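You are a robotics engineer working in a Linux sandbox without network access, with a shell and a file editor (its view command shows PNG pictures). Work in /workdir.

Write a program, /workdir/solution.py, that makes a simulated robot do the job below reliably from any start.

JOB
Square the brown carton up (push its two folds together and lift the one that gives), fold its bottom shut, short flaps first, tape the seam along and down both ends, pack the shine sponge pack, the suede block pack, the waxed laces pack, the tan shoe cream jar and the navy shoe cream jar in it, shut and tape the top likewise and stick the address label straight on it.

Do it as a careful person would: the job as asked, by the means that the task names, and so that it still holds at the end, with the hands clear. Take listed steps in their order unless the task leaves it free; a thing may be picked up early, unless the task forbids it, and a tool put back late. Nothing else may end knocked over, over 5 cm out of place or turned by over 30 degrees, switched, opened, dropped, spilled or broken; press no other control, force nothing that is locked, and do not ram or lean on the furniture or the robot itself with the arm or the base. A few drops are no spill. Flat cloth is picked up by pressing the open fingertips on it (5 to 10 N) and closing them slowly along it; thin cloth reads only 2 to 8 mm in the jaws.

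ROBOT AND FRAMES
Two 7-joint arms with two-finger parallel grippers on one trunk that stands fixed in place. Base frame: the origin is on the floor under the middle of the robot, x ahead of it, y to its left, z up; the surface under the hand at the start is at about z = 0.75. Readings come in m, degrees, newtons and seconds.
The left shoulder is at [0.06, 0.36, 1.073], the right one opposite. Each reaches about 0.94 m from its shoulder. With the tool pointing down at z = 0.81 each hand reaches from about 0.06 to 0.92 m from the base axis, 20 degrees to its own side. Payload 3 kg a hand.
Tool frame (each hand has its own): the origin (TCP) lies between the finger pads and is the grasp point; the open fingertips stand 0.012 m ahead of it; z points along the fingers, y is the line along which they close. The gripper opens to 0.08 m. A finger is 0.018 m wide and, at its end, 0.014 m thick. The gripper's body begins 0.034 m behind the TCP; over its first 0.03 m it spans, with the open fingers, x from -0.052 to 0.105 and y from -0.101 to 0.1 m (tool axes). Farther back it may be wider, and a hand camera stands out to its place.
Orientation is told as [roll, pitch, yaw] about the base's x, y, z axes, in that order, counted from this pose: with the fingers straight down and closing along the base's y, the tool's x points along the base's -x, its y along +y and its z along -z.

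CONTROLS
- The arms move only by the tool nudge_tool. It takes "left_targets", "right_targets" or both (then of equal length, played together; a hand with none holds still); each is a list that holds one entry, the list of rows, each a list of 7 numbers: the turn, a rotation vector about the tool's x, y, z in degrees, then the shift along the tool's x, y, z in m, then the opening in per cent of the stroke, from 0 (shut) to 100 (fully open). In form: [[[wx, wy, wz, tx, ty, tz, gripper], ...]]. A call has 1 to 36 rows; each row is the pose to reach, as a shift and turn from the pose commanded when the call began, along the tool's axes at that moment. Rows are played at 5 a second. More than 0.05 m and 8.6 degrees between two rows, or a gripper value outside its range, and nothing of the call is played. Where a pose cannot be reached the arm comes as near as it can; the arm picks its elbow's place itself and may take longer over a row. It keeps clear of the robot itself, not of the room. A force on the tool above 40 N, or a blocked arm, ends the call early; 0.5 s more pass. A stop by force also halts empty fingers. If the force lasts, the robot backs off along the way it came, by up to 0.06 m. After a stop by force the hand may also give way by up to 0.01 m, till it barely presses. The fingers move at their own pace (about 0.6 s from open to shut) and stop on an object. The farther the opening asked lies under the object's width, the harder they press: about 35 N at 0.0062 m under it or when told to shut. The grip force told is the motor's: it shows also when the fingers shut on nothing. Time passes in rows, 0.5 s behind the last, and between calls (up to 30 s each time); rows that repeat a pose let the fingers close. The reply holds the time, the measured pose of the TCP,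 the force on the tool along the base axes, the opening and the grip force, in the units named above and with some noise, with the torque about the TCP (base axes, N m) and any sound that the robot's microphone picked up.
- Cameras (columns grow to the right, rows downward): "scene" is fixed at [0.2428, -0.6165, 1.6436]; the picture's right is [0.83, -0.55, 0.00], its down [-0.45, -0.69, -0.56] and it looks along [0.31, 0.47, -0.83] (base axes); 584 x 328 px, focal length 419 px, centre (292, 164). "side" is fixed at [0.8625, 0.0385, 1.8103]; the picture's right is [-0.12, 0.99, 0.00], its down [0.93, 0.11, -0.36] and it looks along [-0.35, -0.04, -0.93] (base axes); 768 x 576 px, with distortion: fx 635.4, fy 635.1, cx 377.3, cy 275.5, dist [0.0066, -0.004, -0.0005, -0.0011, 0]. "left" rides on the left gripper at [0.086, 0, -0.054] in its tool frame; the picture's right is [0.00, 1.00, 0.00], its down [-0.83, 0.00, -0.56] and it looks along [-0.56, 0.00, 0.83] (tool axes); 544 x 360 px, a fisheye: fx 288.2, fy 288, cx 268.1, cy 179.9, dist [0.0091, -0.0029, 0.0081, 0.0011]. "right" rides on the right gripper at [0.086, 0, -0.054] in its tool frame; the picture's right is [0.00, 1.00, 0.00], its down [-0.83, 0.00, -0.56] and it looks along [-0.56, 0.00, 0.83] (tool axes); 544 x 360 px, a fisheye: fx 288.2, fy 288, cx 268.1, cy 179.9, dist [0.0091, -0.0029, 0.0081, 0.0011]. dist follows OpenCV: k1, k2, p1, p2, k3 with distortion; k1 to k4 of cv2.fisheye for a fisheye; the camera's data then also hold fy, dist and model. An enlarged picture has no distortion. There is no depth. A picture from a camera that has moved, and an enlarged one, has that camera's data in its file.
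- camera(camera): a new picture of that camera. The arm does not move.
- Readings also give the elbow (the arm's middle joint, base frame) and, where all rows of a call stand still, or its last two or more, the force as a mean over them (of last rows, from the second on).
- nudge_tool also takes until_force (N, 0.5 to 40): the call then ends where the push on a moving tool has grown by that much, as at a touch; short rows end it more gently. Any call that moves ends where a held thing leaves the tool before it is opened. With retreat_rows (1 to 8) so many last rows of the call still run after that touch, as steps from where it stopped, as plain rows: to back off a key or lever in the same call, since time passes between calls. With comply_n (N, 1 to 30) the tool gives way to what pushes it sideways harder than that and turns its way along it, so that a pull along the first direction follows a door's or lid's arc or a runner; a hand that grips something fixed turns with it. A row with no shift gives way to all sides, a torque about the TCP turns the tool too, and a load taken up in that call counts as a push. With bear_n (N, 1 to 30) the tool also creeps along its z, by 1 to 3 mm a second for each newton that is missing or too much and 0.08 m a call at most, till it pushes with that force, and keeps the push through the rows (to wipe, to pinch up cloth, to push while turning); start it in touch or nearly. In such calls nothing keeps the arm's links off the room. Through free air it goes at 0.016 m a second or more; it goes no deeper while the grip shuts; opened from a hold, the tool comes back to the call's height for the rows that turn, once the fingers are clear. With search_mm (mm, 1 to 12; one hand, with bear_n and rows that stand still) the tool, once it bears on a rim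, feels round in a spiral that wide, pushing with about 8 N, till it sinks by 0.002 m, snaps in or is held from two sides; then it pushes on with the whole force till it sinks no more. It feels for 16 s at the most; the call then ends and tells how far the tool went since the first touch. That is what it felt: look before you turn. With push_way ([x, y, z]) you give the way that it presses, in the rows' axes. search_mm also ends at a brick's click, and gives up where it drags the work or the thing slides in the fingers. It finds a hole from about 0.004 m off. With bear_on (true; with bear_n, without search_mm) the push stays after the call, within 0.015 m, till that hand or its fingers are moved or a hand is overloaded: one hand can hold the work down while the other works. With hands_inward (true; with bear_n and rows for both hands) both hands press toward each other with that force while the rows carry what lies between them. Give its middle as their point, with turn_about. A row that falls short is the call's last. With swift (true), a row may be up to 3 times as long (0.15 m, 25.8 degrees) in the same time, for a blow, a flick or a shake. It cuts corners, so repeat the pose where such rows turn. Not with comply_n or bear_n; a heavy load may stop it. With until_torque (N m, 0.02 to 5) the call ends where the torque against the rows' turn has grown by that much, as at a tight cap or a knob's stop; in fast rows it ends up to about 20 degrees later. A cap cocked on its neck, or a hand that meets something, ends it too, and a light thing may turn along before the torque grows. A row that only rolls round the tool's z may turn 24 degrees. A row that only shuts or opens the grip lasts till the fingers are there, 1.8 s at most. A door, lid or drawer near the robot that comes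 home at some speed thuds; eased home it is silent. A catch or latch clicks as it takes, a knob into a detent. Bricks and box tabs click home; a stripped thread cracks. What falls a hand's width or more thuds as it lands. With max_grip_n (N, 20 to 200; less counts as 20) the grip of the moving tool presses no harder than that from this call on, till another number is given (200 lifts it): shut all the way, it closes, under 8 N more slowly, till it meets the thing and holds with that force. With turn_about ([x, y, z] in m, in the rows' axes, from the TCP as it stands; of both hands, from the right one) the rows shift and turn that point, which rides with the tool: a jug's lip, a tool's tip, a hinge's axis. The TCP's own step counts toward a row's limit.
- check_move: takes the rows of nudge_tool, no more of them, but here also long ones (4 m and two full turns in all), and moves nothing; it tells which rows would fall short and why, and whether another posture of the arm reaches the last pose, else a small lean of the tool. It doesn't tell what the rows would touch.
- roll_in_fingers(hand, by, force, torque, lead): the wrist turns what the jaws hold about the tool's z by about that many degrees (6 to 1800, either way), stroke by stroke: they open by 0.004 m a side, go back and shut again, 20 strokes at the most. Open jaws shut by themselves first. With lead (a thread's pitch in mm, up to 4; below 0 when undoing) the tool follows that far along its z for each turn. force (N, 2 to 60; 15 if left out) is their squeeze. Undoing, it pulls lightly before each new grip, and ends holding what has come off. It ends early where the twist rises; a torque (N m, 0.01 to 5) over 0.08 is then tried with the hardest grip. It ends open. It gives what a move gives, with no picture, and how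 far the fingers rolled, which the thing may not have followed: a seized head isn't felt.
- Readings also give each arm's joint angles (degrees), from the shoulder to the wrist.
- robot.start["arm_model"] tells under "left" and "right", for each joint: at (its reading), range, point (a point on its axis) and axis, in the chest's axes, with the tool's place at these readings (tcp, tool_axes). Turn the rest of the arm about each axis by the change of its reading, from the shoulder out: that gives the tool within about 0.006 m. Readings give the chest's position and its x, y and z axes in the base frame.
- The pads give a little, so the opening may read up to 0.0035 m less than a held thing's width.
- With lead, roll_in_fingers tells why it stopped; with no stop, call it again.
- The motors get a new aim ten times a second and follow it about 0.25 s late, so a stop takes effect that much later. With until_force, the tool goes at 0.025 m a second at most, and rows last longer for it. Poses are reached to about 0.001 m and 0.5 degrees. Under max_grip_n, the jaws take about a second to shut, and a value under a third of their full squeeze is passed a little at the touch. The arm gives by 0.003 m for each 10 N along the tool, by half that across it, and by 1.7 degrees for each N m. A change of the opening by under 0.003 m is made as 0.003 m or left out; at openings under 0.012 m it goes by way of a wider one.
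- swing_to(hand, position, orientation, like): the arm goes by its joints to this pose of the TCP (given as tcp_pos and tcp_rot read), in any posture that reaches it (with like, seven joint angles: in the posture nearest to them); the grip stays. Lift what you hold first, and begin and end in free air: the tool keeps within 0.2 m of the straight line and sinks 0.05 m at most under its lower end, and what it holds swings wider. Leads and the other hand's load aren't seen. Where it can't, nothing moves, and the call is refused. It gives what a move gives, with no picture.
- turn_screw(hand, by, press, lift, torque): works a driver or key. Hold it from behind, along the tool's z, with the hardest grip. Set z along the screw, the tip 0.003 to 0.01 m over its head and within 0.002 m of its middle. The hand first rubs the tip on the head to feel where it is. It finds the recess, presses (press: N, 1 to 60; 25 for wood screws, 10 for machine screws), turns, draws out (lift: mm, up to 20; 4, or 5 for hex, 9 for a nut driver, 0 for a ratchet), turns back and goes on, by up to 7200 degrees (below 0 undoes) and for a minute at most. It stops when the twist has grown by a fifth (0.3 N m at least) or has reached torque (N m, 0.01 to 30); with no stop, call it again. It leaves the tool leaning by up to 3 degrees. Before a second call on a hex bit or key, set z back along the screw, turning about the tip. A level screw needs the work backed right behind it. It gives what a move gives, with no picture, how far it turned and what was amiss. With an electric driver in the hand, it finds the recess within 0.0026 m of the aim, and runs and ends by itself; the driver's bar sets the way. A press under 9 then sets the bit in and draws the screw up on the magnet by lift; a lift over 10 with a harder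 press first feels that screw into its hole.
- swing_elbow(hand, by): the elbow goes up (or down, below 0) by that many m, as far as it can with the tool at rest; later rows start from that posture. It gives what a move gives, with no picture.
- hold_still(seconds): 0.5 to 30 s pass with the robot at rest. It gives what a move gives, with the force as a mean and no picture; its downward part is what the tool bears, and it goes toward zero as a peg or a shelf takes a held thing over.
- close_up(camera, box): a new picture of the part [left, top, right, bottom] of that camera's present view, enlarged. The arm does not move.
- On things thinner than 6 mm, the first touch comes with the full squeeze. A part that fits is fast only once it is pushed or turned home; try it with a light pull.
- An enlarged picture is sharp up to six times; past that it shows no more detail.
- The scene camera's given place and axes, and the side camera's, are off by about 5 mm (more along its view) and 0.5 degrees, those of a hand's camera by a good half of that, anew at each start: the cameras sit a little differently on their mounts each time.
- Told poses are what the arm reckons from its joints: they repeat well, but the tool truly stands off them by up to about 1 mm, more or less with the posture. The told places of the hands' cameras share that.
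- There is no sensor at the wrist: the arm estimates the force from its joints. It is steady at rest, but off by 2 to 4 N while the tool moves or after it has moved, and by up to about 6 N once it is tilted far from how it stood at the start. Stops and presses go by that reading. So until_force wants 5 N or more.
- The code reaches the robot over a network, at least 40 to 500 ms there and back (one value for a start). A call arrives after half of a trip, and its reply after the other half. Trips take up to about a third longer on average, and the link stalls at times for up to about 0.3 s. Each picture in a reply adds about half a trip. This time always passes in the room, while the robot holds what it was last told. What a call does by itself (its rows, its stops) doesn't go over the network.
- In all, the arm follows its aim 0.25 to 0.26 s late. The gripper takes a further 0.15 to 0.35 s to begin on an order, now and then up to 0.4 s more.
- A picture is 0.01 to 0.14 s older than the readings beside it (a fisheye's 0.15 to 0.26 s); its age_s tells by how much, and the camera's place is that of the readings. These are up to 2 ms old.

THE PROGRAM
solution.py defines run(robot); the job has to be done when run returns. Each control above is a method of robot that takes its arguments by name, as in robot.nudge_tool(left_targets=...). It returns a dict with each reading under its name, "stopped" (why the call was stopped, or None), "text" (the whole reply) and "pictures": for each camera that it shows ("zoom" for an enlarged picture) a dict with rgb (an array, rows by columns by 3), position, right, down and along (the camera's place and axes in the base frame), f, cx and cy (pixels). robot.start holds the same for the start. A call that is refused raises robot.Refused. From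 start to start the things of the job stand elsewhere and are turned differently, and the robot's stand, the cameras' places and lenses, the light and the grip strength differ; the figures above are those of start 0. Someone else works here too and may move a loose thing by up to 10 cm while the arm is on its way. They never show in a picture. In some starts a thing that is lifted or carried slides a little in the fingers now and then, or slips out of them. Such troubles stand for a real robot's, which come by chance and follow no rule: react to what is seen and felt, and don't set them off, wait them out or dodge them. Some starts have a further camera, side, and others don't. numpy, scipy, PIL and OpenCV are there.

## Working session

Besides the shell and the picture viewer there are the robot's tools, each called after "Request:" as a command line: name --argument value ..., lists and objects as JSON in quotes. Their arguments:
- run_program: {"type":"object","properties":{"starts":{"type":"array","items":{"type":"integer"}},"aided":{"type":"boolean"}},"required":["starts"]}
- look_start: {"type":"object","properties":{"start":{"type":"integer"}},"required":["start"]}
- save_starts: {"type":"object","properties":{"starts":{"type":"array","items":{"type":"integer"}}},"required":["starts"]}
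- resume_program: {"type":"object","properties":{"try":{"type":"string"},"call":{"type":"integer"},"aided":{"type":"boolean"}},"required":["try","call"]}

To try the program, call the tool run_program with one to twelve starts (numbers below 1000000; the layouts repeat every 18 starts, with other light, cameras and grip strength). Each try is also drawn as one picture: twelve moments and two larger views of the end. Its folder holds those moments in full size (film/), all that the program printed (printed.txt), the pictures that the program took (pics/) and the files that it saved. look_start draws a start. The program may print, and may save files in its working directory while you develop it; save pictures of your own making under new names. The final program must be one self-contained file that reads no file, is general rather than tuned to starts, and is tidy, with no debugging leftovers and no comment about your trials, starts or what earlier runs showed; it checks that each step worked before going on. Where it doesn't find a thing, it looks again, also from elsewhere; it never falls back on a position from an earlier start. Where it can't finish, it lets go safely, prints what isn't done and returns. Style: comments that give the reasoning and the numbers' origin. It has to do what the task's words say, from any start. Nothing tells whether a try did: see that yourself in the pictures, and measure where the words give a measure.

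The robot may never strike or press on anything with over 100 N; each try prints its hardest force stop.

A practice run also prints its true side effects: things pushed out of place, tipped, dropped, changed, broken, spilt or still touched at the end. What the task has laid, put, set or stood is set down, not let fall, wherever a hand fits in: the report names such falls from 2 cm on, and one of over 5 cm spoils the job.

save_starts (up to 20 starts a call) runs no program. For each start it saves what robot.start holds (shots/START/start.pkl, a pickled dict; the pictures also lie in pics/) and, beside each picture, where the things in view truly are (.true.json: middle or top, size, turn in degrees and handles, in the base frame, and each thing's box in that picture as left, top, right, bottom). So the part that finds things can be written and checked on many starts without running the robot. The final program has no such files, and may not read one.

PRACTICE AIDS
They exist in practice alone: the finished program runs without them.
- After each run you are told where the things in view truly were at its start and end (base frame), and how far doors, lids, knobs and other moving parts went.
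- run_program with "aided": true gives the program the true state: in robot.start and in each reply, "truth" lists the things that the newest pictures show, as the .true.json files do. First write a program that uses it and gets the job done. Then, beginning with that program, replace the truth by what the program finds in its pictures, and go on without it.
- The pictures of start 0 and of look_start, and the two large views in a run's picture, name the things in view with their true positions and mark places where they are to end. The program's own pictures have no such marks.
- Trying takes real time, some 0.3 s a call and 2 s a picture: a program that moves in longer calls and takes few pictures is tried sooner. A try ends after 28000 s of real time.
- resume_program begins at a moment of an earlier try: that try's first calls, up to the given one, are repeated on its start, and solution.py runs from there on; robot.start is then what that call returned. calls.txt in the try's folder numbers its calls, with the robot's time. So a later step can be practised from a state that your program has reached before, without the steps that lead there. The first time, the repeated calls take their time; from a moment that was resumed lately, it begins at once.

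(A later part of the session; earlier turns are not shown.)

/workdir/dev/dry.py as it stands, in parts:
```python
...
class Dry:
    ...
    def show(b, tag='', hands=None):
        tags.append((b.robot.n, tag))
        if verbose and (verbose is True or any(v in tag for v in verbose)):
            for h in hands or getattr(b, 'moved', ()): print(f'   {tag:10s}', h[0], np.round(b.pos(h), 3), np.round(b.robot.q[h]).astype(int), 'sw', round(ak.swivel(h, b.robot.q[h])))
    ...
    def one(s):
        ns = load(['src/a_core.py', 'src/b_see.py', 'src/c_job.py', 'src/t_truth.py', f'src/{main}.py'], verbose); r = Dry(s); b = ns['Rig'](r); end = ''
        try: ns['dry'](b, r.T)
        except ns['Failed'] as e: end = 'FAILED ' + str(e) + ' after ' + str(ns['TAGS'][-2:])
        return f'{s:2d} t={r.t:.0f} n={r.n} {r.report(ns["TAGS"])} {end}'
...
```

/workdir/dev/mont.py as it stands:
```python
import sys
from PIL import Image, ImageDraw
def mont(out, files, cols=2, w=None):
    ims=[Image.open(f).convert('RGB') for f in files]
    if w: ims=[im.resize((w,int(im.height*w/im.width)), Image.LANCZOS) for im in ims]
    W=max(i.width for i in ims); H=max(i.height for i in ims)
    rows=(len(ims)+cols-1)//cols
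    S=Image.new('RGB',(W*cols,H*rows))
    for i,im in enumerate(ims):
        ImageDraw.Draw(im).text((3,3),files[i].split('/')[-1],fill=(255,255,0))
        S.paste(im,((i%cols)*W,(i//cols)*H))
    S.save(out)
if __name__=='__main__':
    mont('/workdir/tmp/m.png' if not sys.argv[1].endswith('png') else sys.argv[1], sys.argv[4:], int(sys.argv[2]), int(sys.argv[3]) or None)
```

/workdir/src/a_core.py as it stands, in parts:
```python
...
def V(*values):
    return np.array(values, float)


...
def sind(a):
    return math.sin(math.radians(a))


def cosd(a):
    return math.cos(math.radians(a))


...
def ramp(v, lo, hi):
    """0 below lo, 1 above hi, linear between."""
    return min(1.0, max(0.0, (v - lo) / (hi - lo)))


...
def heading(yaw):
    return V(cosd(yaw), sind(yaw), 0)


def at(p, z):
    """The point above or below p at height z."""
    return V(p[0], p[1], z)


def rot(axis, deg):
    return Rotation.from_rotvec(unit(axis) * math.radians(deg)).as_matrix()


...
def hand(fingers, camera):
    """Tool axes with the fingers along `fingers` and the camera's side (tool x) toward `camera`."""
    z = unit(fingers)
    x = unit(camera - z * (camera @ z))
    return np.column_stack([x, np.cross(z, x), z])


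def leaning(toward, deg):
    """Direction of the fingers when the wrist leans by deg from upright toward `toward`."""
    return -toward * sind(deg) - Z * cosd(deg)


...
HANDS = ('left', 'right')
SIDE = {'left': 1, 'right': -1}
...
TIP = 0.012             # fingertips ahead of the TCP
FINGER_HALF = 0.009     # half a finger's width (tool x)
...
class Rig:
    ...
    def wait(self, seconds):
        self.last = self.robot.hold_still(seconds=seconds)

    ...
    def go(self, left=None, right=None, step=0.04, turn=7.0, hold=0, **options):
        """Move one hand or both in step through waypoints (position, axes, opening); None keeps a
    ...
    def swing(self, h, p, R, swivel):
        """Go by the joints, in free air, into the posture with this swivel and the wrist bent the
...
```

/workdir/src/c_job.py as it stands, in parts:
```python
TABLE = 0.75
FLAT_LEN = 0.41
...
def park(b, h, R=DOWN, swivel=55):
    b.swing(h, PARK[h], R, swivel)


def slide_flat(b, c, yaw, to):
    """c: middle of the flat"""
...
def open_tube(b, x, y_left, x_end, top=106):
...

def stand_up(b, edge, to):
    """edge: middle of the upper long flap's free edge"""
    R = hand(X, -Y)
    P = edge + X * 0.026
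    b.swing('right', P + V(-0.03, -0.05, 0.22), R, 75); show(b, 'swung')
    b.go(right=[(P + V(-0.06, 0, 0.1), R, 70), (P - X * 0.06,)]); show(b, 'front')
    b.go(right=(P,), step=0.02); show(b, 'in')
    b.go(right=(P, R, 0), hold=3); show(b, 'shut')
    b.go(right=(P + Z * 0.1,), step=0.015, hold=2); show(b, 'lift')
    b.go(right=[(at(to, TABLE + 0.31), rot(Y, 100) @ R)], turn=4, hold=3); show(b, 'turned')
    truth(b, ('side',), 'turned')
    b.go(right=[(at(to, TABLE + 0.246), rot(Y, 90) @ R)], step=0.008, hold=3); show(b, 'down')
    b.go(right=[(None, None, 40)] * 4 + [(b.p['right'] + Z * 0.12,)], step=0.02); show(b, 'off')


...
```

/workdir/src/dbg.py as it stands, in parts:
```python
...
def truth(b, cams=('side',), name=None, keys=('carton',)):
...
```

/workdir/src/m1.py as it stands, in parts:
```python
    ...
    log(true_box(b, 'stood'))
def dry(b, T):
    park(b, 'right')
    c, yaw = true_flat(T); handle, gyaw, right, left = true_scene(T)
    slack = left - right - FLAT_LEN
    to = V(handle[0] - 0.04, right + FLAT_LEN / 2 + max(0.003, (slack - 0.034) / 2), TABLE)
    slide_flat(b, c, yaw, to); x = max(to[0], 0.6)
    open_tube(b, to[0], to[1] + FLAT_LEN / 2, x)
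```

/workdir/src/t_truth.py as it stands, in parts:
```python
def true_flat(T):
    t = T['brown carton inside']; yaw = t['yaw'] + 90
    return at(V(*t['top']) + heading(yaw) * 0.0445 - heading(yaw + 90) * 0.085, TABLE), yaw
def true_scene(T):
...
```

```bash
cd /workdir; for d in runs/02[5-9]* runs/03[0-6]*; do echo "$d $(head -c 0 $d/log.txt) $(grep -c . $d/log.txt) $(ls $d/*.png | xargs -n1 basename | tr '\n' ' ')"; done; cat dev/e28.py | cut -c1-200; cat dev/e27.py | cut -c1-200
```

```text
runs/025_start0  18 film.png 
runs/026_start0  24 film.png long20.png long45.png long70.png long90.png longoff.png longoff_scene.png 
runs/027_start0  19 film.png held.png held_scene.png l0.png r0.png 
runs/028_start0  24 film.png held.png held_scene.png z0.png z1.png z2.png z3.png z4.png z5.png 
runs/029_start0  12 abort_scene.png abort_side.png film.png z0.png 
runs/030_start0  12 abort_scene.png abort_side.png film.png z0.png 
runs/031_start0  22 film.png z0.png z1.png z2.png z3.png 
runs/032_start0  19 abort_scene.png abort_side.png film.png z0.png 
runs/033_start0  7 film.png r1.png r2.png z0.png z1.png z2.png z3.png 
runs/034_start0  17 film.png r0.png r1.png r2.png r3.png r4.png z1.png 
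runs/035_start0  24 film.png r0.png r1.png r2.png r3.png r4.png r5.png r6.png r7.png z1.png 
runs/036_start0  55 film.png 
def gp(roller, travel, lean, t):
    ax = -Z * cosd(lean) - travel * sind(lean); up = np.cross(Z, travel)
    G = np.column_stack([ax, np.cross(up, ax), up])
    return (V(*roller) + G @ GP, G @ hand(X * sind(t) - Z * cosd(t), X))
def chk(b, h, poses):
    r = b.r.check_move(**{h + '_targets': [b.rows(h, [(p, R, 50) for p, R in poses])]})
    return r
def main(robot, b):
    first = True
    for xc, yc in ((0.56, 0.03), (0.695, -0.05)):
      for t in (30, 45, 60):
        P = V(xc, -0.33, 0.79); R0 = hand(X * sind(t) - Z * cosd(t), X)
        b.go(left=(V(0.35, 0.55, 1.1),), right=[(P + Z * 0.3, hand(-Z, -Y)), (P + Z * 0.2, R0), (P + Z * 0.12,)]); b.show(f'pick t{t}', True)
        for psi in (45, 60, 75):
            for top in (0.9385, 0.853):
                w = V(cosd(psi), sind(psi), 0); u = np.cross(Z, w); c = V(xc, yc, top)
                ways = [(V(xc, -0.25, 1.15), hand(-Z, -Y)), (V(xc, -0.25, 1.15), hand(-Z, -w)), gp(c - u * 0.18 + Z * 0.05, u, -15, t), gp(c - u * 0.138 - Z * 0.055, u, -10, t), gp(c - u * 0.124 + Z *
                    gp(c + Z * 0.014, u, 25, t), gp(c + u * 0.124 + Z * 0.014, u, 35, t), gp(c + u * 0.138 - Z * 0.055, u, 52, t)]
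                try:
                    r = chk(b, 'right', ways)
                    if first: log(r); first = False
                    log(xc, t, psi, top, r['text'][:330].replace('\n', ' | '))
                except robot.Refused as e: log(xc, t, psi, top, 'REF', e)
def main(robot, b):
    K = ('label',)
    b.g['right'] = 0
    top = 0.764; u = Y; far = V(0.53, -0.05, top)
    def pose(back, h, p):
        R = hand(u * cosd(p) - Z * sind(p), -X)
        return (far - u * back + Z * h - R[:, 2] * 0.012, R)
    def T(n):
        b.show(n); b.pic('right', n); t = [t for t in b.truth if 'address' in t['name']]; log('   ', t and {k: t[0][k] for k in ('centre', 'yaw', 'tilt', 'foot_top_z')})
    b.go(left=(V(0.5, 0.35, 1.1),))
    b.go(right=[(V(0.5, -0.3, 1.0), pose(0.07, 0.1, 35)[1]), pose(0.065, 0.09, 35)]); T('r0')
    b.go(right=pose(0.068, 0.068, 35), step=0.005); T('r1')
    b.go(right=pose(0.078, 0.05, 42), step=0.004); T('r2')
    b.go(right=pose(0.086, 0.032, 52), step=0.004); T('r3')
    b.go(right=pose(0.09, 0.016, 62), step=0.004); T('r4')
    b.go(right=(None, None, 20), hold=4); T('r5')
    b.go(right=(b.p['right'] - u * 0.025 + Z * 0.004,), step=0.004); T('r6')
    b.go(right=(b.p['right'] + Z * 0.06,), step=0.01); T('r7')
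    zoom_at(b, 'side', far - u * 0.05, 0.2, 'z1')
```

```bash
cd /workdir; cat dev/e21.py dev/e22.py dev/e23.py | cut -c1-210; cut -c1-150 runs/028_start0/log.txt; cut -c1-150 runs/029_start0/log.txt; cut -c1-150 runs/030_start0/log.txt; cat dev/e25.py dev/e26.py | cut -c1-200
```

```text
def main(robot, b):
    c = V(0.566, -0.022, 0); top = 0.9385
    b.go(left=(b.p['left'] + V(0, 0.2, 0.05),), right=(b.p['right'] + V(-0.05, -0.25, 0.03),))
    take_gun(b, V(0.493, -0.328, 0.788), 4)
    p, R = gunpose(V(c[0], -0.25, 0.90), Y, 0)
    R1 = R @ rot(Z, 180)
    b.go(right=[(V(0.58, -0.36, 1.12), R1)]); b.show('pitch', True)
    b.go(right=[(V(0.58, -0.36, 1.12), R1 @ rot(Z, -90)), (V(0.58, -0.33, 1.1), R), gunpose(V(c[0], -0.2, 0.89), Y, -25)]); b.show('roll', True)
    RL = rot(X, -25) @ hand(-Z, Y)
    tip = V(c[0], c[1] + 0.06, top)
    b.go(left=[(tip + V(0, 0.1, 0.18), RL, 100), (tip + Z * 0.08,)]); b.show('over', True)
    b.go(left=(tip + Z * 0.02,), step=0.006, hold=2); b.show('press'); seen(b, ('side',))
    b.go(left=(tip + Z * 0.013,), step=0.002, hold=2); b.show('press'); seen(b, ('side', 'scene'), 'held', keys=('carton', 'gun'))
    b.pic('left', 'l0'); b.pic('right', 'r0')
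def main(robot, b):
    b.g['right'] = 0
    c = V(0.568, -0.022, 0); top = 0.9385; yw = c[1] - 0.124; r = 0.014
    b.go(left=(b.p['left'] - Z * 0.009,), step=0.002, hold=2); b.show('press'); seen(b, ('side',), keys=('bottom',))
    def G(y, z, lean): return gunpose(V(c[0], y, z), Y, lean)
    def zz(n, y=None): zoom_at(b, 'side', (c[0], yw if y is None else y, top - 0.02), 0.22, n)
    b.go(right=G(yw - r - 0.01, top - 0.05, -25), step=0.02); b.show('near')
    b.go(right=G(yw - r + 0.01, top - 0.05, -25), step=0.003, until_force=8); b.show('touch', True); zz('z0')
    y0 = yw - r + 0.003
    b.go(right=G(y0, top - 0.05, -25), hold=2); b.show('pressed')
    b.go(right=G(y0, top - 0.025, -25), step=0.004); b.show('up'); zz('z1')
    b.go(right=G(y0, top - 0.002, -25), step=0.004); b.show('up')
    b.go(right=[G(yw + 0.002 - (r - 0.001) * cosd(a), top - 0.002 + (r - 0.001) * sind(a), -25) for a in range(15, 91, 15)]); b.show('corner'); zz('z2')
    z1 = top + r - 0.003
    for i, d in enumerate((0.03, 0.06, 0.09)):
        b.go(right=G(yw + d, z1, -25), step=0.005); b.show('along'); zz(f'z{3+i}', yw + 0.03)
    seen(b, ('side', 'scene'), 'held', keys=('carton', 'gun', 'tape'))
    log([t for t in b.truth if 'tape' in t['name']])
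def main(robot, b):
    b.g['right'] = 0
    c = V(0.568, -0.022, 0); top = 0.9385; yw = c[1] - 0.124; r = 0.014
    def G(y, z, lean): return gunpose(V(c[0], y, z), Y, lean)
    z1 = top + r - 0.003
    for d in (0.095, 0.1, 0.11):
        b.go(right=G(yw + d, z1, -25), step=0.005, hold=2); b.show('along')
    b.go(left=(b.p['left'] + V(0, 0.0, 0.04),), step=0.01, hold=2); b.show('off'); seen(b, ('side',), keys=('bottom',))
    b.last = b.r.hold_still(seconds=1); b.moved = ('right',); b.show('alone')
    b.go(left=(V(0.55, 0.32, 1.1),))
    b.go(right=G(yw + 0.11, z1, 30), hold=2); b.show('lean', True)
    zoom_at(b, 'scene', (c[0], yw, top - 0.02), 0.2, 'z0')
    zoom_at(b, 'side', (c[0], yw + 0.06, top), 0.25, 'z1')
    for dz in (0.005, 0.015, 0.03):
        b.go(right=G(yw + 0.11, z1 + dz, 30), step=0.004, hold=2); b.show('up'); seen(b, ('side',), keys=('bottom',))
    zoom_at(b, 'side', (c[0], yw + 0.06, top), 0.25, 'z2')
    zoom_at(b, 'scene', (c[0], yw + 0.03, top - 0.02), 0.25, 'z3')
[1] press t=282.8 
   l [0.5675,0.0389,0.9533] [0,-25,-90] F [-2.6,0.2,21.6] w 0.0788 0
[2] truth: left bot=94.9; front bot=90.4; back bot=90.4; right bot=94.1
[3] near t=284.6 
   r [0.5677,-0.2779,1.0486] [-61,61,122] F [1.8,-0.2,-1.3] w 0.0218 36
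[4] touch t=287.0 
   r [0.5672,-0.2617,1.049] [-59,62,124] F [2.0,-7.3,-0.9] w 0.022 35 T [-0.94, 0.6, 0.23] q [-63, -67, 84, 150, 163, 36, 104]
[6] pressed t=289.2 
   r [0.5674,-0.2659,1.0493] [-61,61,122] F [3.0,-1.4,-0.6] w 0.022 35
[7] up t=291.5 
   r [0.5679,-0.266,1.0741] [-60,61,123] F [0.8,-1.9,-1.3] w 0.022 35
[9] up t=294.2 
   r [0.5674,-0.2664,1.0972] [-61,61,123] F [1.7,-1.6,-2.1] w 0.022 35
[10] corner t=296.2 
   r [0.5675,-0.2525,1.1104] [-61,60,122] F [1.7,-0.7,-1.3] w 0.0218 35
[12] along t=299.0 
   r [0.5669,-0.2324,1.1162] [-60,62,123] F [2.9,-17.1,18.5] w 0.0224 35
[14] along t=301.7 
   r [0.5672,-0.1953,1.111] [-61,61,122] F [1.8,-1.2,3.1] w 0.0218 35
[16] along t=304.4 
   r [0.5679,-0.1653,1.1107] [-61,61,122] F [0.5,-1.4,-0.4] w 0.0218 35
[18] truth: C@[0.482, -0.02, 0.886] yaw-90.0 tilt90; left bot=95.7; front bot=90.4; red tape gun@[0.568, -0.16, 1.057] yaw90.0 tilt90; back bot=90.4; 
[19] truth: C@[0.482, -0.02, 0.886] yaw-90.0 tilt90; left bot=95.7; front bot=90.4; red tape gun@[0.568, -0.16, 1.057] yaw90.0 tilt90; back bot=90.4; 
[{'name': 'red tape gun', 'centre': [0.568, -0.16, 1.057], 'size': [0.307, 0.125, 0.058], 'yaw': 90.0, 'tilt': 90, 'foot_top_z': [0.892, 1.223], 'hand
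[2] along t=308.5 
   r [0.5679,-0.1602,1.111] [-61,61,122] F [0.2,-3.8,5.5] w 0.0218 35
[3] along t=310.0 
   r [0.5677,-0.1553,1.111] [-61,61,122] F [-0.7,-3.6,4.1] w 0.0218 35
[4] along t=311.6 
   r [0.568,-0.1457,1.1108] [-62,61,122] F [0.1,-1.6,4.0] w 0.0218 35
[5] SHORT right 0.088 29 t=313.0 
   r [0.5674,-0.0868,1.1265] [-34,74,147] F [-0.3,-2.9,14.0] w 0.0238 35 T [1.05, 0.36, 0.26] q [-58, -62, 87, 124, 152, 2, 101]
time: 313.0 | left_tcp_pos: [0.5681, 0.0392, 0.9534] | left_tcp_rot: [0.3, -24.9, -90.1] | left_ft_force: [-1.3, 0.4, 20.6] | left_torque: [-0.07, 0.0
ABORT short
[6] truth: C@[0.482, -0.019, 0.886] yaw-90.0 tilt90; left bot=95.7; front bot=90.5; back bot=90.4; left wall=88.2; back wall=91.8; right bot=94.2; lef
[7] truth: C@[0.482, -0.019, 0.886] yaw-90.0 tilt90; left bot=95.7; front bot=90.5; back bot=90.4; left wall=88.2; back wall=91.8; right bot=94.2; lef
[2] along t=308.5 
   r [0.5676,-0.1608,1.1109] [-62,61,122] F [0.6,-3.8,5.1] w 0.0218 35
[3] along t=310.0 
   r [0.5676,-0.1555,1.1107] [-62,61,122] F [-0.4,-3.2,3.7] w 0.0218 35
[4] along t=311.6 
   r [0.5678,-0.1454,1.111] [-62,61,122] F [0.3,-1.9,4.3] w 0.0218 35
[5] SHORT left 0.011 0 t=314.6 
   l [0.5664,0.0988,0.9828] [0,-25,-90] F [-1.3,1.2,1.1] w 0.08 0 T [0.11, -0.13, 0.15] q [2, 7, 22, 127, 32, 41, -90]
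time: 314.6 | left_tcp_pos: [0.5664, 0.0988, 0.9828] | left_tcp_rot: [0.0, -24.8, -90.0] | left_ft_force: [-1.3, 1.2, 1.1] | left_mean force: [-1.25, 
ABORT short
[6] truth: C@[0.481, -0.01, 0.886] yaw-89.0 tilt90; left bot=95.6; left wall=88.2; front bot=90.4; back bot=90.4; back wall=91.8; left top=-1.1; right
[7] truth: C@[0.481, -0.01, 0.886] yaw-89.0 tilt90; left bot=95.6; left wall=88.2; front bot=90.4; back bot=90.4; back wall=91.8; left top=-1.1; right
def main(robot, b):
    L = V(0.522, -0.466, 0.834)
    b.look('right', L + V(-0.02, 0, 0), (0.0, 0, -1), 0.25, right=(0, 1, 0)); b.show('top', True)
    b.zoom('right', [152, 80, 392, 280], 'z0')
    b.go(right=[(V(0.45, -0.466, 1.0), hand(X * cosd(40) - Z * sind(40), Y)), (V(0.42, -0.466, 0.86),)]); b.show('side', True)
    b.pic('right', 'r1'); b.zoom('right', [152, 80, 392, 280], 'z1')
    b.go(right=[(V(0.43, -0.47, 0.815), hand(X * cosd(40) - Z * sind(40), Y), 50)]); b.show('side', True)
    b.pic('right', 'r2'); b.zoom('right', [152, 80, 392, 280], 'z2')
    zoom_at(b, 'scene', L, 0.22, 'z3')
    log([t for t in b.r.camera(camera='right')['truth'] if 'label' in t['name']])
def main(robot, b):
    K = ('label',)
    L = V(0.522, -0.466, 0.834); f = V(cosd(4), sind(4), 0); e = np.cross(Z, f)
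    R = hand(f * cosd(27) - Z * sind(27), e)
    tip = L - f * (0.057 - 0.018) - Z * 0.003
    P = tip - R[:, 2] * 0.012
    b.go(right=[(V(0.45, -0.466, 1.0), R, 35), (P - f * 0.05 + Z * 0.03,), (P - f * 0.03,)]); b.show('front', True)
    b.go(right=(P,), step=0.01); b.show('in'); b.pic('right', 'r0')
    b.go(right=(P, R, 0), hold=4); b.show('shut'); b.pic('right', 'r1'); b.tr('scene', keys=K); zoom_at(b, 'scene', L, 0.22, 'z1')
    b.go(right=(P + Z * 0.02,), step=0.004, hold=1); b.show('up'); b.pic('right', 'r2'); b.tr('scene', keys=K)
    b.go(right=(P + Z * 0.06,), step=0.005, hold=1); b.show('up'); b.pic('right', 'r3'); b.tr('scene', keys=K)
    b.go(right=(P + Z * 0.15,), step=0.01, hold=1); b.show('up'); b.pic('right', 'r4'); b.tr('scene', keys=K)
    log([t for t in b.truth if 'label' in t['name']])
```

```bash
cd /workdir; python3 dev/mont.py tmp/a.png 3 480 runs/028_start0/held.png runs/028_start0/z[1-5].png
```

```text
(no output)
```

View /workdir/tmp/a.png

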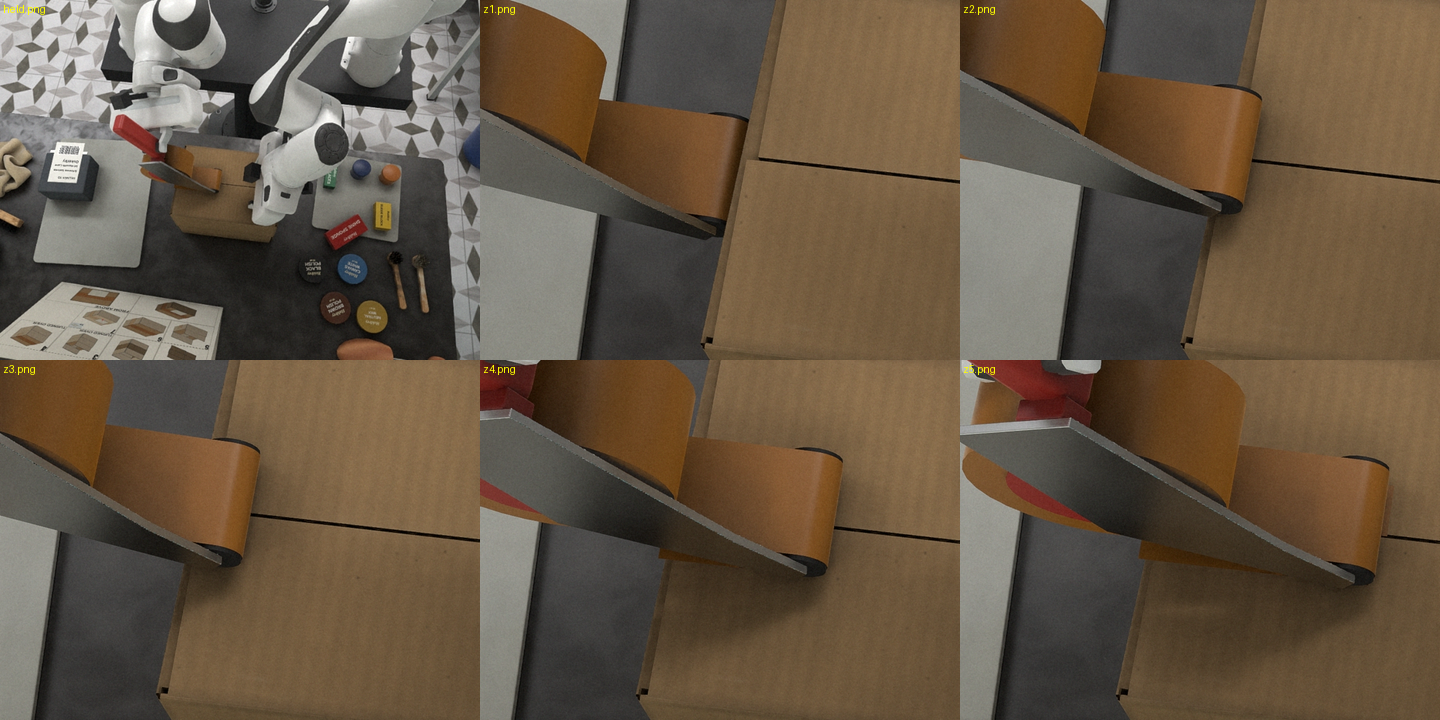

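```bash
cd /workdir; python3 - <<'E'
s=open('src/c_job.py').read()
s=s[:s.index("def stand_up")]
s+='''HALF_U, HALF_W = 0.122, 0.087       # wall mid-planes
CARD = 0.004
FLAP = 0.086
TOP_UP, TOP_DOWN = 0.853, 0.9385
PSI = 45


def box_axes(yaw):
    return heading(yaw), heading(yaw + 90)


def follow(b, steps, **options):
    return b.go(**{h: [s[h] for s in steps] for h in steps[0]}, **options)


def stand_up(b, edge, to):
    """edge: middle of the upper long flap's free edge"""
    R = hand(X, -Y)
    UP = rot(Y, 90) @ R
    P = edge + X * 0.026
    b.swing('right', at(P + X * 0.08, 1.08), UP, K['su']); show(b, 'su swung')
    b.go(right=[(P + V(-0.06, 0, 0.14), R, 70), (P - X * 0.06,)]); show(b, 'su front')
    b.go(right=(P,), step=0.02); show(b, 'su in')
    b.go(right=(P, R, 0), hold=3); show(b, 'su shut')
    b.go(right=(P + Z * 0.1,), step=0.015, hold=2); show(b, 'su lift')
    b.go(right=[(at(to, TABLE + 0.31), rot(Y, 100) @ R)], turn=4, hold=3); show(b, 'su turned')
    b.go(right=[(at(to, TABLE + 0.246), UP)], step=0.008, hold=3); show(b, 'su down')
    b.go(right=[(None, None, 40)] * 4 + [(b.p['right'] + Z * 0.12,)], step=0.02); show(b, 'su off')


def flap_grips(c, yaw, th, z, g=None):
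    w, u = box_axes(yaw)
    d = w * sind(th) - u * cosd(th)
    return {h: (at(c, z) + SIDE[h] * u * HALF_U, hand(-Z, -d), g) for h in HANDS}


def square_up(b, c, yaw0, th0, c1, yaw1, z, th1=138):
    over = flap_grips(c, yaw0, th0, z + 0.12)
    for h in HANDS: b.swing(h, *over[h][:2], 45); show(b, 'sq over')
    b.go(**flap_grips(c, yaw0, th0, z + 0.06, 50), hold=1)
    b.go(**flap_grips(c, yaw0, th0, z), step=0.02)
    b.go(**flap_grips(c, yaw0, th0, z, 0), hold=3); show(b, 'sq pinch')
    if th1 > 90:
        follow(b, [flap_grips(c + (c1 - c) * ramp(k, 0, 0.4), yaw0 * (1 - k), th0 + (th1 - th0) * k, z + 0.002) for k in np.linspace(0, 1, 22)[1:]]); show(b, 'sq bent')
        b.wait(5); truth(b, name='bent')
        follow(b, [flap_grips(c1, 0, t, z + 0.002) for t in np.linspace(th1, 90, 11)[1:]]); show(b, 'sq back')
        c, yaw0 = c1, 0
    follow(b, [flap_grips(c + (c1 - c) * k, yaw0 + (yaw1 - yaw0) * k, 90, z + 0.002) for k in np.linspace(0, 1, 15)] + [flap_grips(c1, yaw1, 90, z)]); show(b, 'sq yawed')
    follow(b, [flap_grips(c1, yaw1, 90, z, 50)] * 3 + [flap_grips(c1, yaw1, 90, z + 0.1)], step=0.02); show(b, 'sq off')


def fold_short(b, c, yaw, top):
    w, u = box_axes(yaw); pivot = top - 0.0065
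    R = hand(-Z, -w)
    def poses(inset, dz): return {h: (at(c + w * 0.01 + SIDE[h] * u * (HALF_U - inset + 0.054), pivot + dz + TIP), R, 100) for h in HANDS}
    def along(way, **kw): follow(b, [poses(*p) for p in way], **kw)
    for h in HANDS: b.swing(h, *poses(-0.02, 0.15)[h][:2], 45); show(b, 'fs over')
    along([(-0.02, 0.11)], hold=2)
    along([(-0.02, 0.036)], step=0.02); show(b, 'fs beside')
    along([(-0.004, 0.036), (0.012, 0.035), (0.026, 0.028), (0.036, 0.016), (0.038, 0.0)], step=0.004); show(b, 'fs level')
    along([(0.038, -0.024), (0.036, -0.028), (0.032, -0.031)], step=0.003); show(b, 'fs under')
    b.wait(5); truth(b, name='under')
    along([(0.038, -0.02), (0.038, 0.04)], step=0.008)
    along([(0.0, 0.13)]); show(b, 'fs off')


def long_flap_pose(h, c, yaw, top, phi, r, lean, inside=False):
    """Fingertips on the long flap of that hand, r from its crease, with the flap turned in by phi."""
    w, u = box_axes(yaw); s = SIDE[h]
    R = hand(leaning(s * w, lean), s * w)
    along = -s * w * sind(phi) + Z * cosd(phi)
    n = (s * w * cosd(phi) + Z * sind(phi)) * (-1 if inside else 1)
    tip = at(c + s * w * HALF_W, top - CARD / 2) + along * r + n * CARD / 2
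    corner = min((R @ V(k * FINGER_HALF, 0, TIP) for k in (-1, 1)), key=lambda v: v @ n)
    lead = R @ V(FINGER_HALF if inside else -FINGER_HALF, 0, TIP)
    return tip - lead + n * ((lead - corner) @ n), R, 100


def fold_long(b, c, yaw, top, start=-15, upto=90):
    w, u = box_axes(yaw)
    def poses(phi, r, lift=0.0):
        out = {}
        for h in HANDS:
            p, R, g = long_flap_pose(h, c, yaw, top, phi, r, K['lean'][h])
            out[h] = (p + Z * lift + SIDE[h] * u * K['stagger'], R, g)
        return out
    for h in HANDS: b.swing(h, *poses(start, 0.06, 0.13)[h][:2], 45); show(b, 'fl over')
    b.go(**poses(start, 0.06), step=0.02); show(b, 'fl beside')
    follow(b, [poses(p, 0.06 - 0.014 * ramp(p, 30, 80)) for p in np.arange(start, upto + 1, 3.75)]); show(b, 'fl shut')
    b.wait(4); truth(b, name='long')
    b.go(**{h: (b.p[h] + SIDE[h] * w * 0.03 + Z * 0.1,) for h in HANDS}, step=0.01); show(b, 'fl off')


def splay(b, c, yaw, top):
    def poses(phi, lift=0.0):
        out = {h: long_flap_pose(h, c, yaw, top, phi, 0.058, 0, True) for h in HANDS}
        return {h: (p + Z * lift, R, g) for h, (p, R, g) in out.items()}
    w, u = box_axes(yaw)
    for h in HANDS: b.swing(h, poses(0, 0.13)[h][0] + SIDE[h] * w * 0.04, poses(0)[h][1], 45); show(b, 'sp over')
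    follow(b, [poses(10, 0.06), poses(10)], step=0.02); show(b, 'sp in')
    follow(b, [poses(p) for p in np.arange(5, -66, -5)]); show(b, 'sp out')
    b.wait(3)
    follow(b, [poses(-40), poses(-10), poses(-10, 0.12)], step=0.02); show(b, 'sp off')


ROLLER = 0.014
GRIP_AT = V(-0.191, 0.031, 0.0)         # TCP from the roller's middle, along the gun, across it, and up


def gun_hand():
    return hand(X * sind(K['t']) - Z * cosd(K['t']), X)


def gun_pose(roller, travel, lean):
    ahead = leaning(travel, lean); up = np.cross(Z, travel)
    G = np.column_stack([ahead, np.cross(up, ahead), up])
    return roller + G @ GRIP_AT, G @ gun_hand()


def gun_grip(handle, yaw):
    f, e = box_axes(yaw)
    return at(handle + f * 0.042, 0.789 + K['gz']), np.column_stack([f, e, Z]) @ gun_hand()


def shift_gun(b, handle, yaw, by):
    P, R = gun_grip(handle, yaw); f, e = box_axes(yaw)
    R = hand(-Z, -f); P = at(P, 0.809)
    b.swing('right', P + Z * 0.2, R, 50); show(b, 'gs over')
    b.go(right=(P + Z * 0.08, R, 55))
    b.go(right=(P,), step=0.02)
    b.go(right=(P, R, 0), hold=3); show(b, 'gs shut')
    b.go(right=(P + e * by,), step=0.007)
    b.go(right=[(None, None, 45)] * 3 + [(P + e * by + Z * 0.2,)]); show(b, 'gs off')


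def take_gun(b, handle, yaw):
    P, R = gun_grip(handle, yaw)
    b.swing('right', P + Z * 0.2, R, K['gsw']); show(b, 'g over')
    b.go(right=(P + Z * 0.07, R, 45))
    b.go(right=(P,), step=0.015)
    b.go(right=(P, R, 0), hold=4); show(b, 'g shut')
    b.go(right=(P + Z * 0.04,), step=0.01); show(b, 'g lift')


def gun_route(handle, gyaw, c, yaw, top):
    """from above the gun's place to beside the carton's right end"""
    P, R = gun_grip(handle, gyaw); w, u = box_axes(yaw)
    p1, R1 = gun_pose(at(c - u * (HALF_U + 0.06), top + 0.03), u, K['l0'])
    return [(P + Z * 0.04, R), (at(P, 1.08), R), (p1, R1)]


def tape(b, c, yaw, top):
    w, u = box_axes(yaw); end = HALF_U + CARD / 2
    def G(along, dz, lean): return gun_pose(at(c + u * along, top + dz), u, lean)
    R = hand(leaning(u, 25), u)
    tip = at(c + u * 0.07, top)
    b.swing('left', tip + Z * 0.18 + u * 0.03, R, 45); show(b, 'h over')
    b.go(left=(tip + Z * 0.09, R, 100))
    b.go(left=(tip + Z * 0.022,), step=0.008); show(b, 'h near')
    b.go(left=(tip + Z * 0.010,), step=0.002, hold=2); show(b, 'h press')
    b.go(right=G(-end - ROLLER - 0.015, -0.055, K['l0']), step=0.02); show(b, 't near')
    b.go(right=G(-end - ROLLER + 0.006, -0.055, K['l0']), step=0.004, hold=2); show(b, 't wall')
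    b.go(right=G(-end - ROLLER + 0.006, -0.004, K['l0']), step=0.004); show(b, 't up')
    b.go(right=[G(-end + 0.004 - (ROLLER - 0.002) * cosd(a), -0.002 + (ROLLER - 0.001) * sind(a), K['l0'] + a / 6) for a in range(15, 91, 15)]); show(b, 't corner')
    b.go(right=G(-0.03, ROLLER - 0.003, K['l0'] + 15), step=0.005); show(b, 't half')
    b.go(left=(tip + Z * 0.06 + u * 0.01,), step=0.015)
    R2 = hand(leaning(w, K['l2']), w); tip = at(c + w * 0.07 + u * K['hu'], top)
    b.go(left=[(tip + Z * 0.08 + u * 0.06 + w * 0.03, R2), (tip + Z * 0.03,)]); show(b, 'h2 near')
    b.go(left=(tip + Z * 0.010,), step=0.004, hold=2); show(b, 'h2 press')
    b.go(right=[G(a, ROLLER - 0.003, K['l0'] + 15 + (K['l1'] - K['l0'] - 15) * ramp(a, -0.03, end)) for a in np.arange(-0.025, end - 0.003, 0.005)]); show(b, 't top')
    b.go(right=[G(end - 0.004 + (ROLLER - 0.002) * sind(a), -0.002 + (ROLLER - 0.001) * cosd(a), K['l1']) for a in range(0, 91, 15)]); show(b, 't corner2')
    b.go(right=G(end + ROLLER - 0.006, -0.055, K['l1']), step=0.004, hold=1); show(b, 't down')
    b.go(right=[G(end + ROLLER + 0.02, -0.055, K['l1']), G(end + ROLLER + 0.02, 0.06, K['l1'])], step=0.02); show(b, 't off')
    b.go(left=[(tip + Z * 0.05,), (tip + Z * 0.15 + w * 0.03,)]); show(b, 'h2 off')
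    park(b, 'left')
    b.go(right=G(0, 0.06, 15)); show(b, 't back')


def put_gun(b, route):
    b.go(right=route[::-1]); show(b, 'gp near')
    b.go(right=(route[0][0] - Z * 0.039,), step=0.008, hold=1); show(b, 'gp down')
    b.go(right=[(None, None, 45)] * 3 + [(route[0][0] + Z * 0.16,)]); show(b, 'gp off')


def turn_shut_box(b, c, yaw, c1, top):
    def poses(c, yaw, gap, dz):
        w, u = box_axes(yaw)
        return {h: (at(c + SIDE[h] * u * (HALF_U + CARD / 2 + FINGER_HALF + gap), top + dz), hand(-Z, SIDE[h] * u), 100) for h in HANDS}
    for h in HANDS: b.swing(h, *poses(c, yaw, 0.015, 0.13)[h][:2], 50); show(b, 'y over')
    follow(b, [poses(c, yaw, 0.015, 0.05), poses(c, yaw, 0.015, -0.022)], step=0.02)
    b.go(**poses(c, yaw, -0.002, -0.022), step=0.004, hold=1); show(b, 'y clamp')
    follow(b, [poses(c + (c1 - c) * k, yaw * (1 - k), -0.002, -0.018) for k in np.linspace(0, 1, 20)] + [poses(c1, 0, -0.002, -0.022)]); show(b, 'y turned')
    follow(b, [poses(c1, 0, 0.02, -0.022), poses(c1, 0, 0.03, 0.12)], step=0.015); show(b, 'y off')


def flip(b, c, yaw):
    w, u = box_axes(yaw); DEPTH = 0.09
    def poses(roll, tilt, z, gap):
        """tilt: of the fingers toward the camera's side"""
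        out = {}
        for h in HANDS:
            camera = rot(u, roll * K['way']) @ -Z; inward = -SIDE[h] * u
            R = hand(inward * cosd(tilt) + camera * sind(tilt), camera)
            touch = at(c, z) - inward * (HALF_U + CARD / 2 + gap + FINGER_HALF * abs(sind(tilt)))
            out[h] = (touch - R[:, 2] * TIP, R, 100)
        return out
    z0, z1, high = TOP_DOWN - DEPTH, TABLE + DEPTH, K['high']
    for h in HANDS: b.swing(h, *poses(0, 47, z0 + 0.16, 0.03)[h][:2], K['fsw']); show(b, 'f over')
    follow(b, [poses(0, 47, z0 + 0.03, 0.02), poses(0, 47, z0, 0.012)], step=0.02); show(b, 'f beside')
    b.go(**poses(0, 47, z0, -0.003), step=0.004, hold=1); show(b, 'f clamp')
    b.go(**poses(0, 47, z0 + 0.04, -0.003), step=0.01); show(b, 'f lift')
    follow(b, [poses(0, 47 * (1 - k) + 10 * k, z0 + 0.04 + (high - z0 - 0.04) * k, -0.003) for k in np.linspace(0, 1, 8)[1:]]); show(b, 'f level')
    for lo in (0, 90):
        follow(b, [poses(r, 10 * cosd(r), high, -0.003) for r in np.arange(lo + 6, lo + 91, 6)]); show(b, f'f roll {lo + 90}')
    follow(b, [poses(180, -10 - 16 * k, high + (z1 + 0.02 - high) * k, -0.003) for k in np.linspace(0, 1, 8)[1:]]); show(b, 'f low')
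    b.go(**poses(180, -26, z1, -0.003), step=0.004, hold=1); show(b, 'f down')
    follow(b, [poses(180, -26, z1 + 0.002, 0.012), poses(180, -26, z1 + 0.06, 0.03), poses(180, -60, z1 + 0.2, 0.08)], step=0.02); show(b, 'f off')


def pack(b, c, yaw, item, camera_yaw, width, height, w_at, floor, jar):
    w, u = box_axes(yaw); toward = heading(camera_yaw); tilt = 6 if jar else 0
    R = hand(leaning(toward, tilt), toward)
    P = at(item, 0.759 + height - (0.0 if jar else 0.004))
    opening = min(100, (width + 0.024) / 0.0008)
    b.swing('left', at(P, 1.02), R, K['psw']); show(b, 'p over')
    b.go(left=(P + Z * 0.06, R, opening))
    b.go(left=(P,), step=0.015)
    b.go(left=(P, R, 0), hold=5, max_grip_n=20); show(b, 'p shut')
    side = w if jar else -w
    R2 = hand(leaning(side, tilt), side); Q = at(c + w * w_at, P[2] - 0.759 + floor)
    b.go(left=(P + Z * 0.05,), step=0.015)
    b.go(left=[(at(P, 1.02),), (at(Q, 1.02), R2)]); show(b, 'p above')
    b.go(left=(Q + Z * 0.03,), step=0.02)
    b.go(left=(Q,), step=0.005, hold=1); show(b, 'p down')
    b.go(left=[(None, None, (width + 0.012) / 0.0008)] * 4 + [(Q + Z * 0.05,)], step=0.015)
    b.go(left=(at(Q, 1.02),)); show(b, 'p off')


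def take_label(b, L, yaw):
    f, e = box_axes(yaw)
    R = hand(f * cosd(27) - Z * sind(27), e * K['lside'])
    P = L - f * (0.057 - 0.018) + Z * 0.003 - R[:, 2] * TIP
    b.swing('right', P + f * 0.05 + Z * 0.22, hand(f * cosd(70) - Z * sind(70), e * K['lside']), K['lsw']); show(b, 'l over')
    b.go(right=[(P - f * 0.05 + Z * 0.1, R, 35), (P - f * 0.05 + Z * 0.03,), (P - f * 0.03,)]); show(b, 'l front')
    b.go(right=(P,), step=0.01); show(b, 'l in')
    b.go(right=(P, R, 0), hold=4); show(b, 'l shut')
    b.go(right=(P + Z * 0.06,), step=0.005)
    b.go(right=(P + Z * 0.2,), step=0.02); show(b, 'l up')


def lay_label(b, c, yaw, top):
    w, u = box_axes(yaw); d = -u
    mid = at(c + w * K['lw'], top); far = mid + d * 0.06
    def pose(back, h, pitch):
        R = hand(d * cosd(pitch) - Z * sind(pitch), np.cross(Z, d) * K['lside'])
        return (far - d * back + Z * h - R[:, 2] * TIP, R)
    b.go(right=[pose(0.065, 0.18, 35), pose(0.065, 0.09, 35)], step=0.025, turn=5); show(b, 'l above')
    b.go(right=[pose(0.068, 0.068, 35), pose(0.078, 0.05, 42), pose(0.086, 0.032, 52), pose(0.09, 0.016, 62)], step=0.004); show(b, 'l down')
    b.go(right=(None, None, 20), hold=4)
    b.go(right=[(b.p['right'] - d * 0.025 + Z * 0.004,)], step=0.004)
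    b.go(right=(b.p['right'] + Z * 0.06,), step=0.01); show(b, 'l off')


K = dict(su=20, lean={'left': 0, 'right': 30}, stagger=0.035, t=27, gz=0.002, gsw=65, l0=-10, l1=42, l2=15, hu=0.0, way=1, high=0.96, fsw=50, psw=45, lside=1, lsw=30, lw=-0.044)
'''
open('src/c_job.py','w').write(s)
s=open('src/m1.py').read()
s=s[:s.index("def dry")]
s+='''def dry(b, T):
    import os
    K.update(eval(os.environ.get('K', '{}'))); only = os.environ.get('S', 'open stand square fold tape flip pack fold2 tape2 label').split()
    park(b, 'right'); park(b, 'left')
    c, yaw = true_flat(T); handle, gyaw, right, left = true_scene(T)
    slack = left - right - FLAT_LEN
    to = V(handle[0] - 0.04, right + FLAT_LEN / 2 + max(0.003, (slack - 0.034) / 2), TABLE); x = max(to[0], 0.6)
    work = V(max(K.get('xmin', 0.59), handle[0] - 0.02), np.clip(K.get('yc', -0.045), right + 0.16, left - 0.16), 0); psi = K.get('psi', 45)
    mid = V(K.get('fx', work[0]), (left + right) / 2, 0)
    def parks(): park(b, 'left'); park(b, 'right'); show(b, 'park')
    if 'open' in only:
        slide_flat(b, c, yaw, to); open_tube(b, to[0], to[1] + FLAT_LEN / 2, x); park(b, 'left')
    if 'stand' in only:
        stand_up(b, V(x - 0.1355, to[1] - 0.135, 0.885), work + V(0.06, -0.04, 0)); park(b, 'right')
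    if 'square' in only: square_up(b, work, 0, 50, work, psi, TABLE + 0.245)
    if 'fold' in only: fold_short(b, work, psi, TOP_DOWN); fold_long(b, work, psi, TOP_DOWN); parks()
    h2 = handle + heading(gyaw + 90) * 0.028
    def taping(top):
        b.robot.ignore = {'handle', 'gun'}
        take_gun(b, h2, gyaw); route = gun_route(h2, gyaw, work, psi, top); b.go(right=route); show(b, 'route')
        tape(b, work, psi, top); put_gun(b, route); b.robot.ignore = set(); parks()
    if 'tape' in only:
        b.robot.ignore = {'handle', 'gun'}; shift_gun(b, handle, gyaw, 0.028); taping(TOP_DOWN)
    for n in ('gun', 'handle'): c_, h_, y_ = b.robot.O[n]; b.robot.O[n] = (c_ + h2 - handle, h_, y_)
    if 'flip' in only:
        turn_shut_box(b, work, psi, mid, TOP_DOWN); flip(b, mid, 0); parks(); square_up(b, mid, 0, 90, work, psi, TOP_UP + 0.06, 90); splay(b, work, psi, TOP_UP); parks()
    if 'pack' in only:
        for n, cy, wd, ht, wa, fl in (('shine sponge pack', 0, .048, .036, .028, .754), ('suede block pack', 180, .04, .026, .028, .79), ('waxed laces pack', 180, .03, .022, .028, .816), ('tan shoe cream jar', 90, .049, .04, -.045, .766), ('navy shoe cream jar', 90, .049, .04, -.045, .794)):
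            b.robot.ignore |= {n.split()[0]}
            pack(b, work, psi, V(*T[n]['centre']), cy + (T[n]['yaw'] if 'pack' in n else 0), wd, ht, wa, fl, 'jar' in n)
        parks()
    if 'fold2' in only: fold_short(b, work, psi, TOP_UP); fold_long(b, work, psi, TOP_UP, -40); parks()
    if 'tape2' in only: taping(TOP_UP)
    if 'label' in only:
        b.robot.ignore = {'feeder'}; take_label(b, V(*T['address label']['centre']), gyaw); b.robot.ignore = set(); lay_label(b, work, psi, TOP_UP); parks()
'''
open('src/m1.py','w').write(s)
E
time python3 dev/dry.py m1 5,4,14,16 | sed 's/; /\n      /g'
```

```text
 5 t=660 n=234 near: r swing sinks -0.132
      near: l swing sinks -0.157
      f beside: r hits gun 0.003
      f clamp: r hits gun 0.003
      f down: r hits gun -0.001
      f off: r hits gun 0.001
      sp over: arms 0.016
      p shut: l limit j7 0.500
      p above: l limit j7 2
      fs beside: r hits leaflet 0.002
      fs level: r hits leaflet 0.004
      fs level: l limit j7 2
      fs under: l limit j7 0.500
      fs under: r hits gun 0.004
      fs off: l limit j7 0.918
      route: r limit j2 0.562
      t near: r limit j2 0.500
      t wall: r limit j2 0.604
      t up: r limit j2 1
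      gp near: r limit j2 0.500
      BLOCKED: r limit j7 0.500
      BLOCKED: r limit j1 0.500
      BLOCKED: r fast -124
      BLOCKED: r limit j4 0.500
      BLOCKED: r limit j2 0.500
      BLOCKED: r hits table -0.001
      BLOCKED: r SHORT -0.116 FAILED a move did not get through (it fell short) after [(233, 'l over'), (234, 'BLOCKED')]
 4 t=661 n=234 near: r swing sinks -0.142
      near: l swing sinks -0.136
      t top: r limit j6 0.500
      t corner2: r limit j6 0.964
      t down: r limit j6 0.500
      t off: r limit j6 2
      t back: r fast -37
      gp near: r fast -51
      gp near: r limit j6 0.500
      gp near: r limit j5 0.500
      gp near: r limit j1 0.500
      gp near: r SHORT -0.088
      gp down: r limit j1 0.500
      gp down: r SHORT -0.020
      gp off: r limit j1 0.500
      gp off: r limit j6 0.500
      park: r swing off -0.191
      f beside: r hits gun 0.003
      f clamp: r hits gun 0.003
      f off: r hits gun 0.004
      sp over: arms 0.013
      p shut: l limit j7 0.500
      p above: l limit j7 2
      fs beside: l limit j7 2
      fs beside: r hits leaflet -0.001
      fs level: l limit j7 0.832
      fs level: r hits leaflet -0.002
      fs under: l limit j7 0.500
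      fs off: l limit j7 0.927
      t top: r SHORT -0.018
      t back: r limit j6 0.500
      BLOCKED: r limit j6 0.500
      BLOCKED: r limit j4 0.500
      BLOCKED: r SHORT -0.035 FAILED a move did not get through (it fell short) after [(233, 'l over'), (234, 'BLOCKED')]
14 t=658 n=234 near: r swing sinks -0.125
      near: l swing sinks -0.156
      su front: r limit j4 0.697
      t top: r limit j6 0.500
      t corner2: r limit j6 0.500
      t down: r limit j6 0.500
      t off: r limit j6 2
      park: r swing sinks -0.062
      sp over: arms 0.008
      p shut: l limit j7 0.500
      p above: l limit j7 0.675
      t top: r SHORT -0.014
      t down: r SHORT -0.006
      t back: r limit j6 0.500
      gp near: r limit j6 0.500
      gp near: r fast -49
      gp near: r limit j5 0.500
      gp near: r SHORT -0.114
      gp off: r limit j5 0.500
      gp off: r limit j6 0.874
      gp off: r SHORT -0.025
      BLOCKED: r fast -42
      BLOCKED: r limit j6 0.500
      BLOCKED: r SHORT -0.063 FAILED a move did not get through (it fell short) after [(233, 'l over'), (234, 'BLOCKED')]
16 t=139 n=45 near: r swing sinks -0.151
      near: l swing sinks -0.151
      su front: r limit j5 0.500
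      su lift: r limit j5 0.500
      su lift: r limit j3 0.500
      su lift: r SHORT -0.003
      su turned: r limit j3 0.500
      su down: r limit j3 1
      sq over: r swing off -0.210 FAILED a pose is out of reach after [(44, 'sq off'), (45, 'fs over')]
real	0m5.818s
user	0m9.350s
sys	0m0.060s
```

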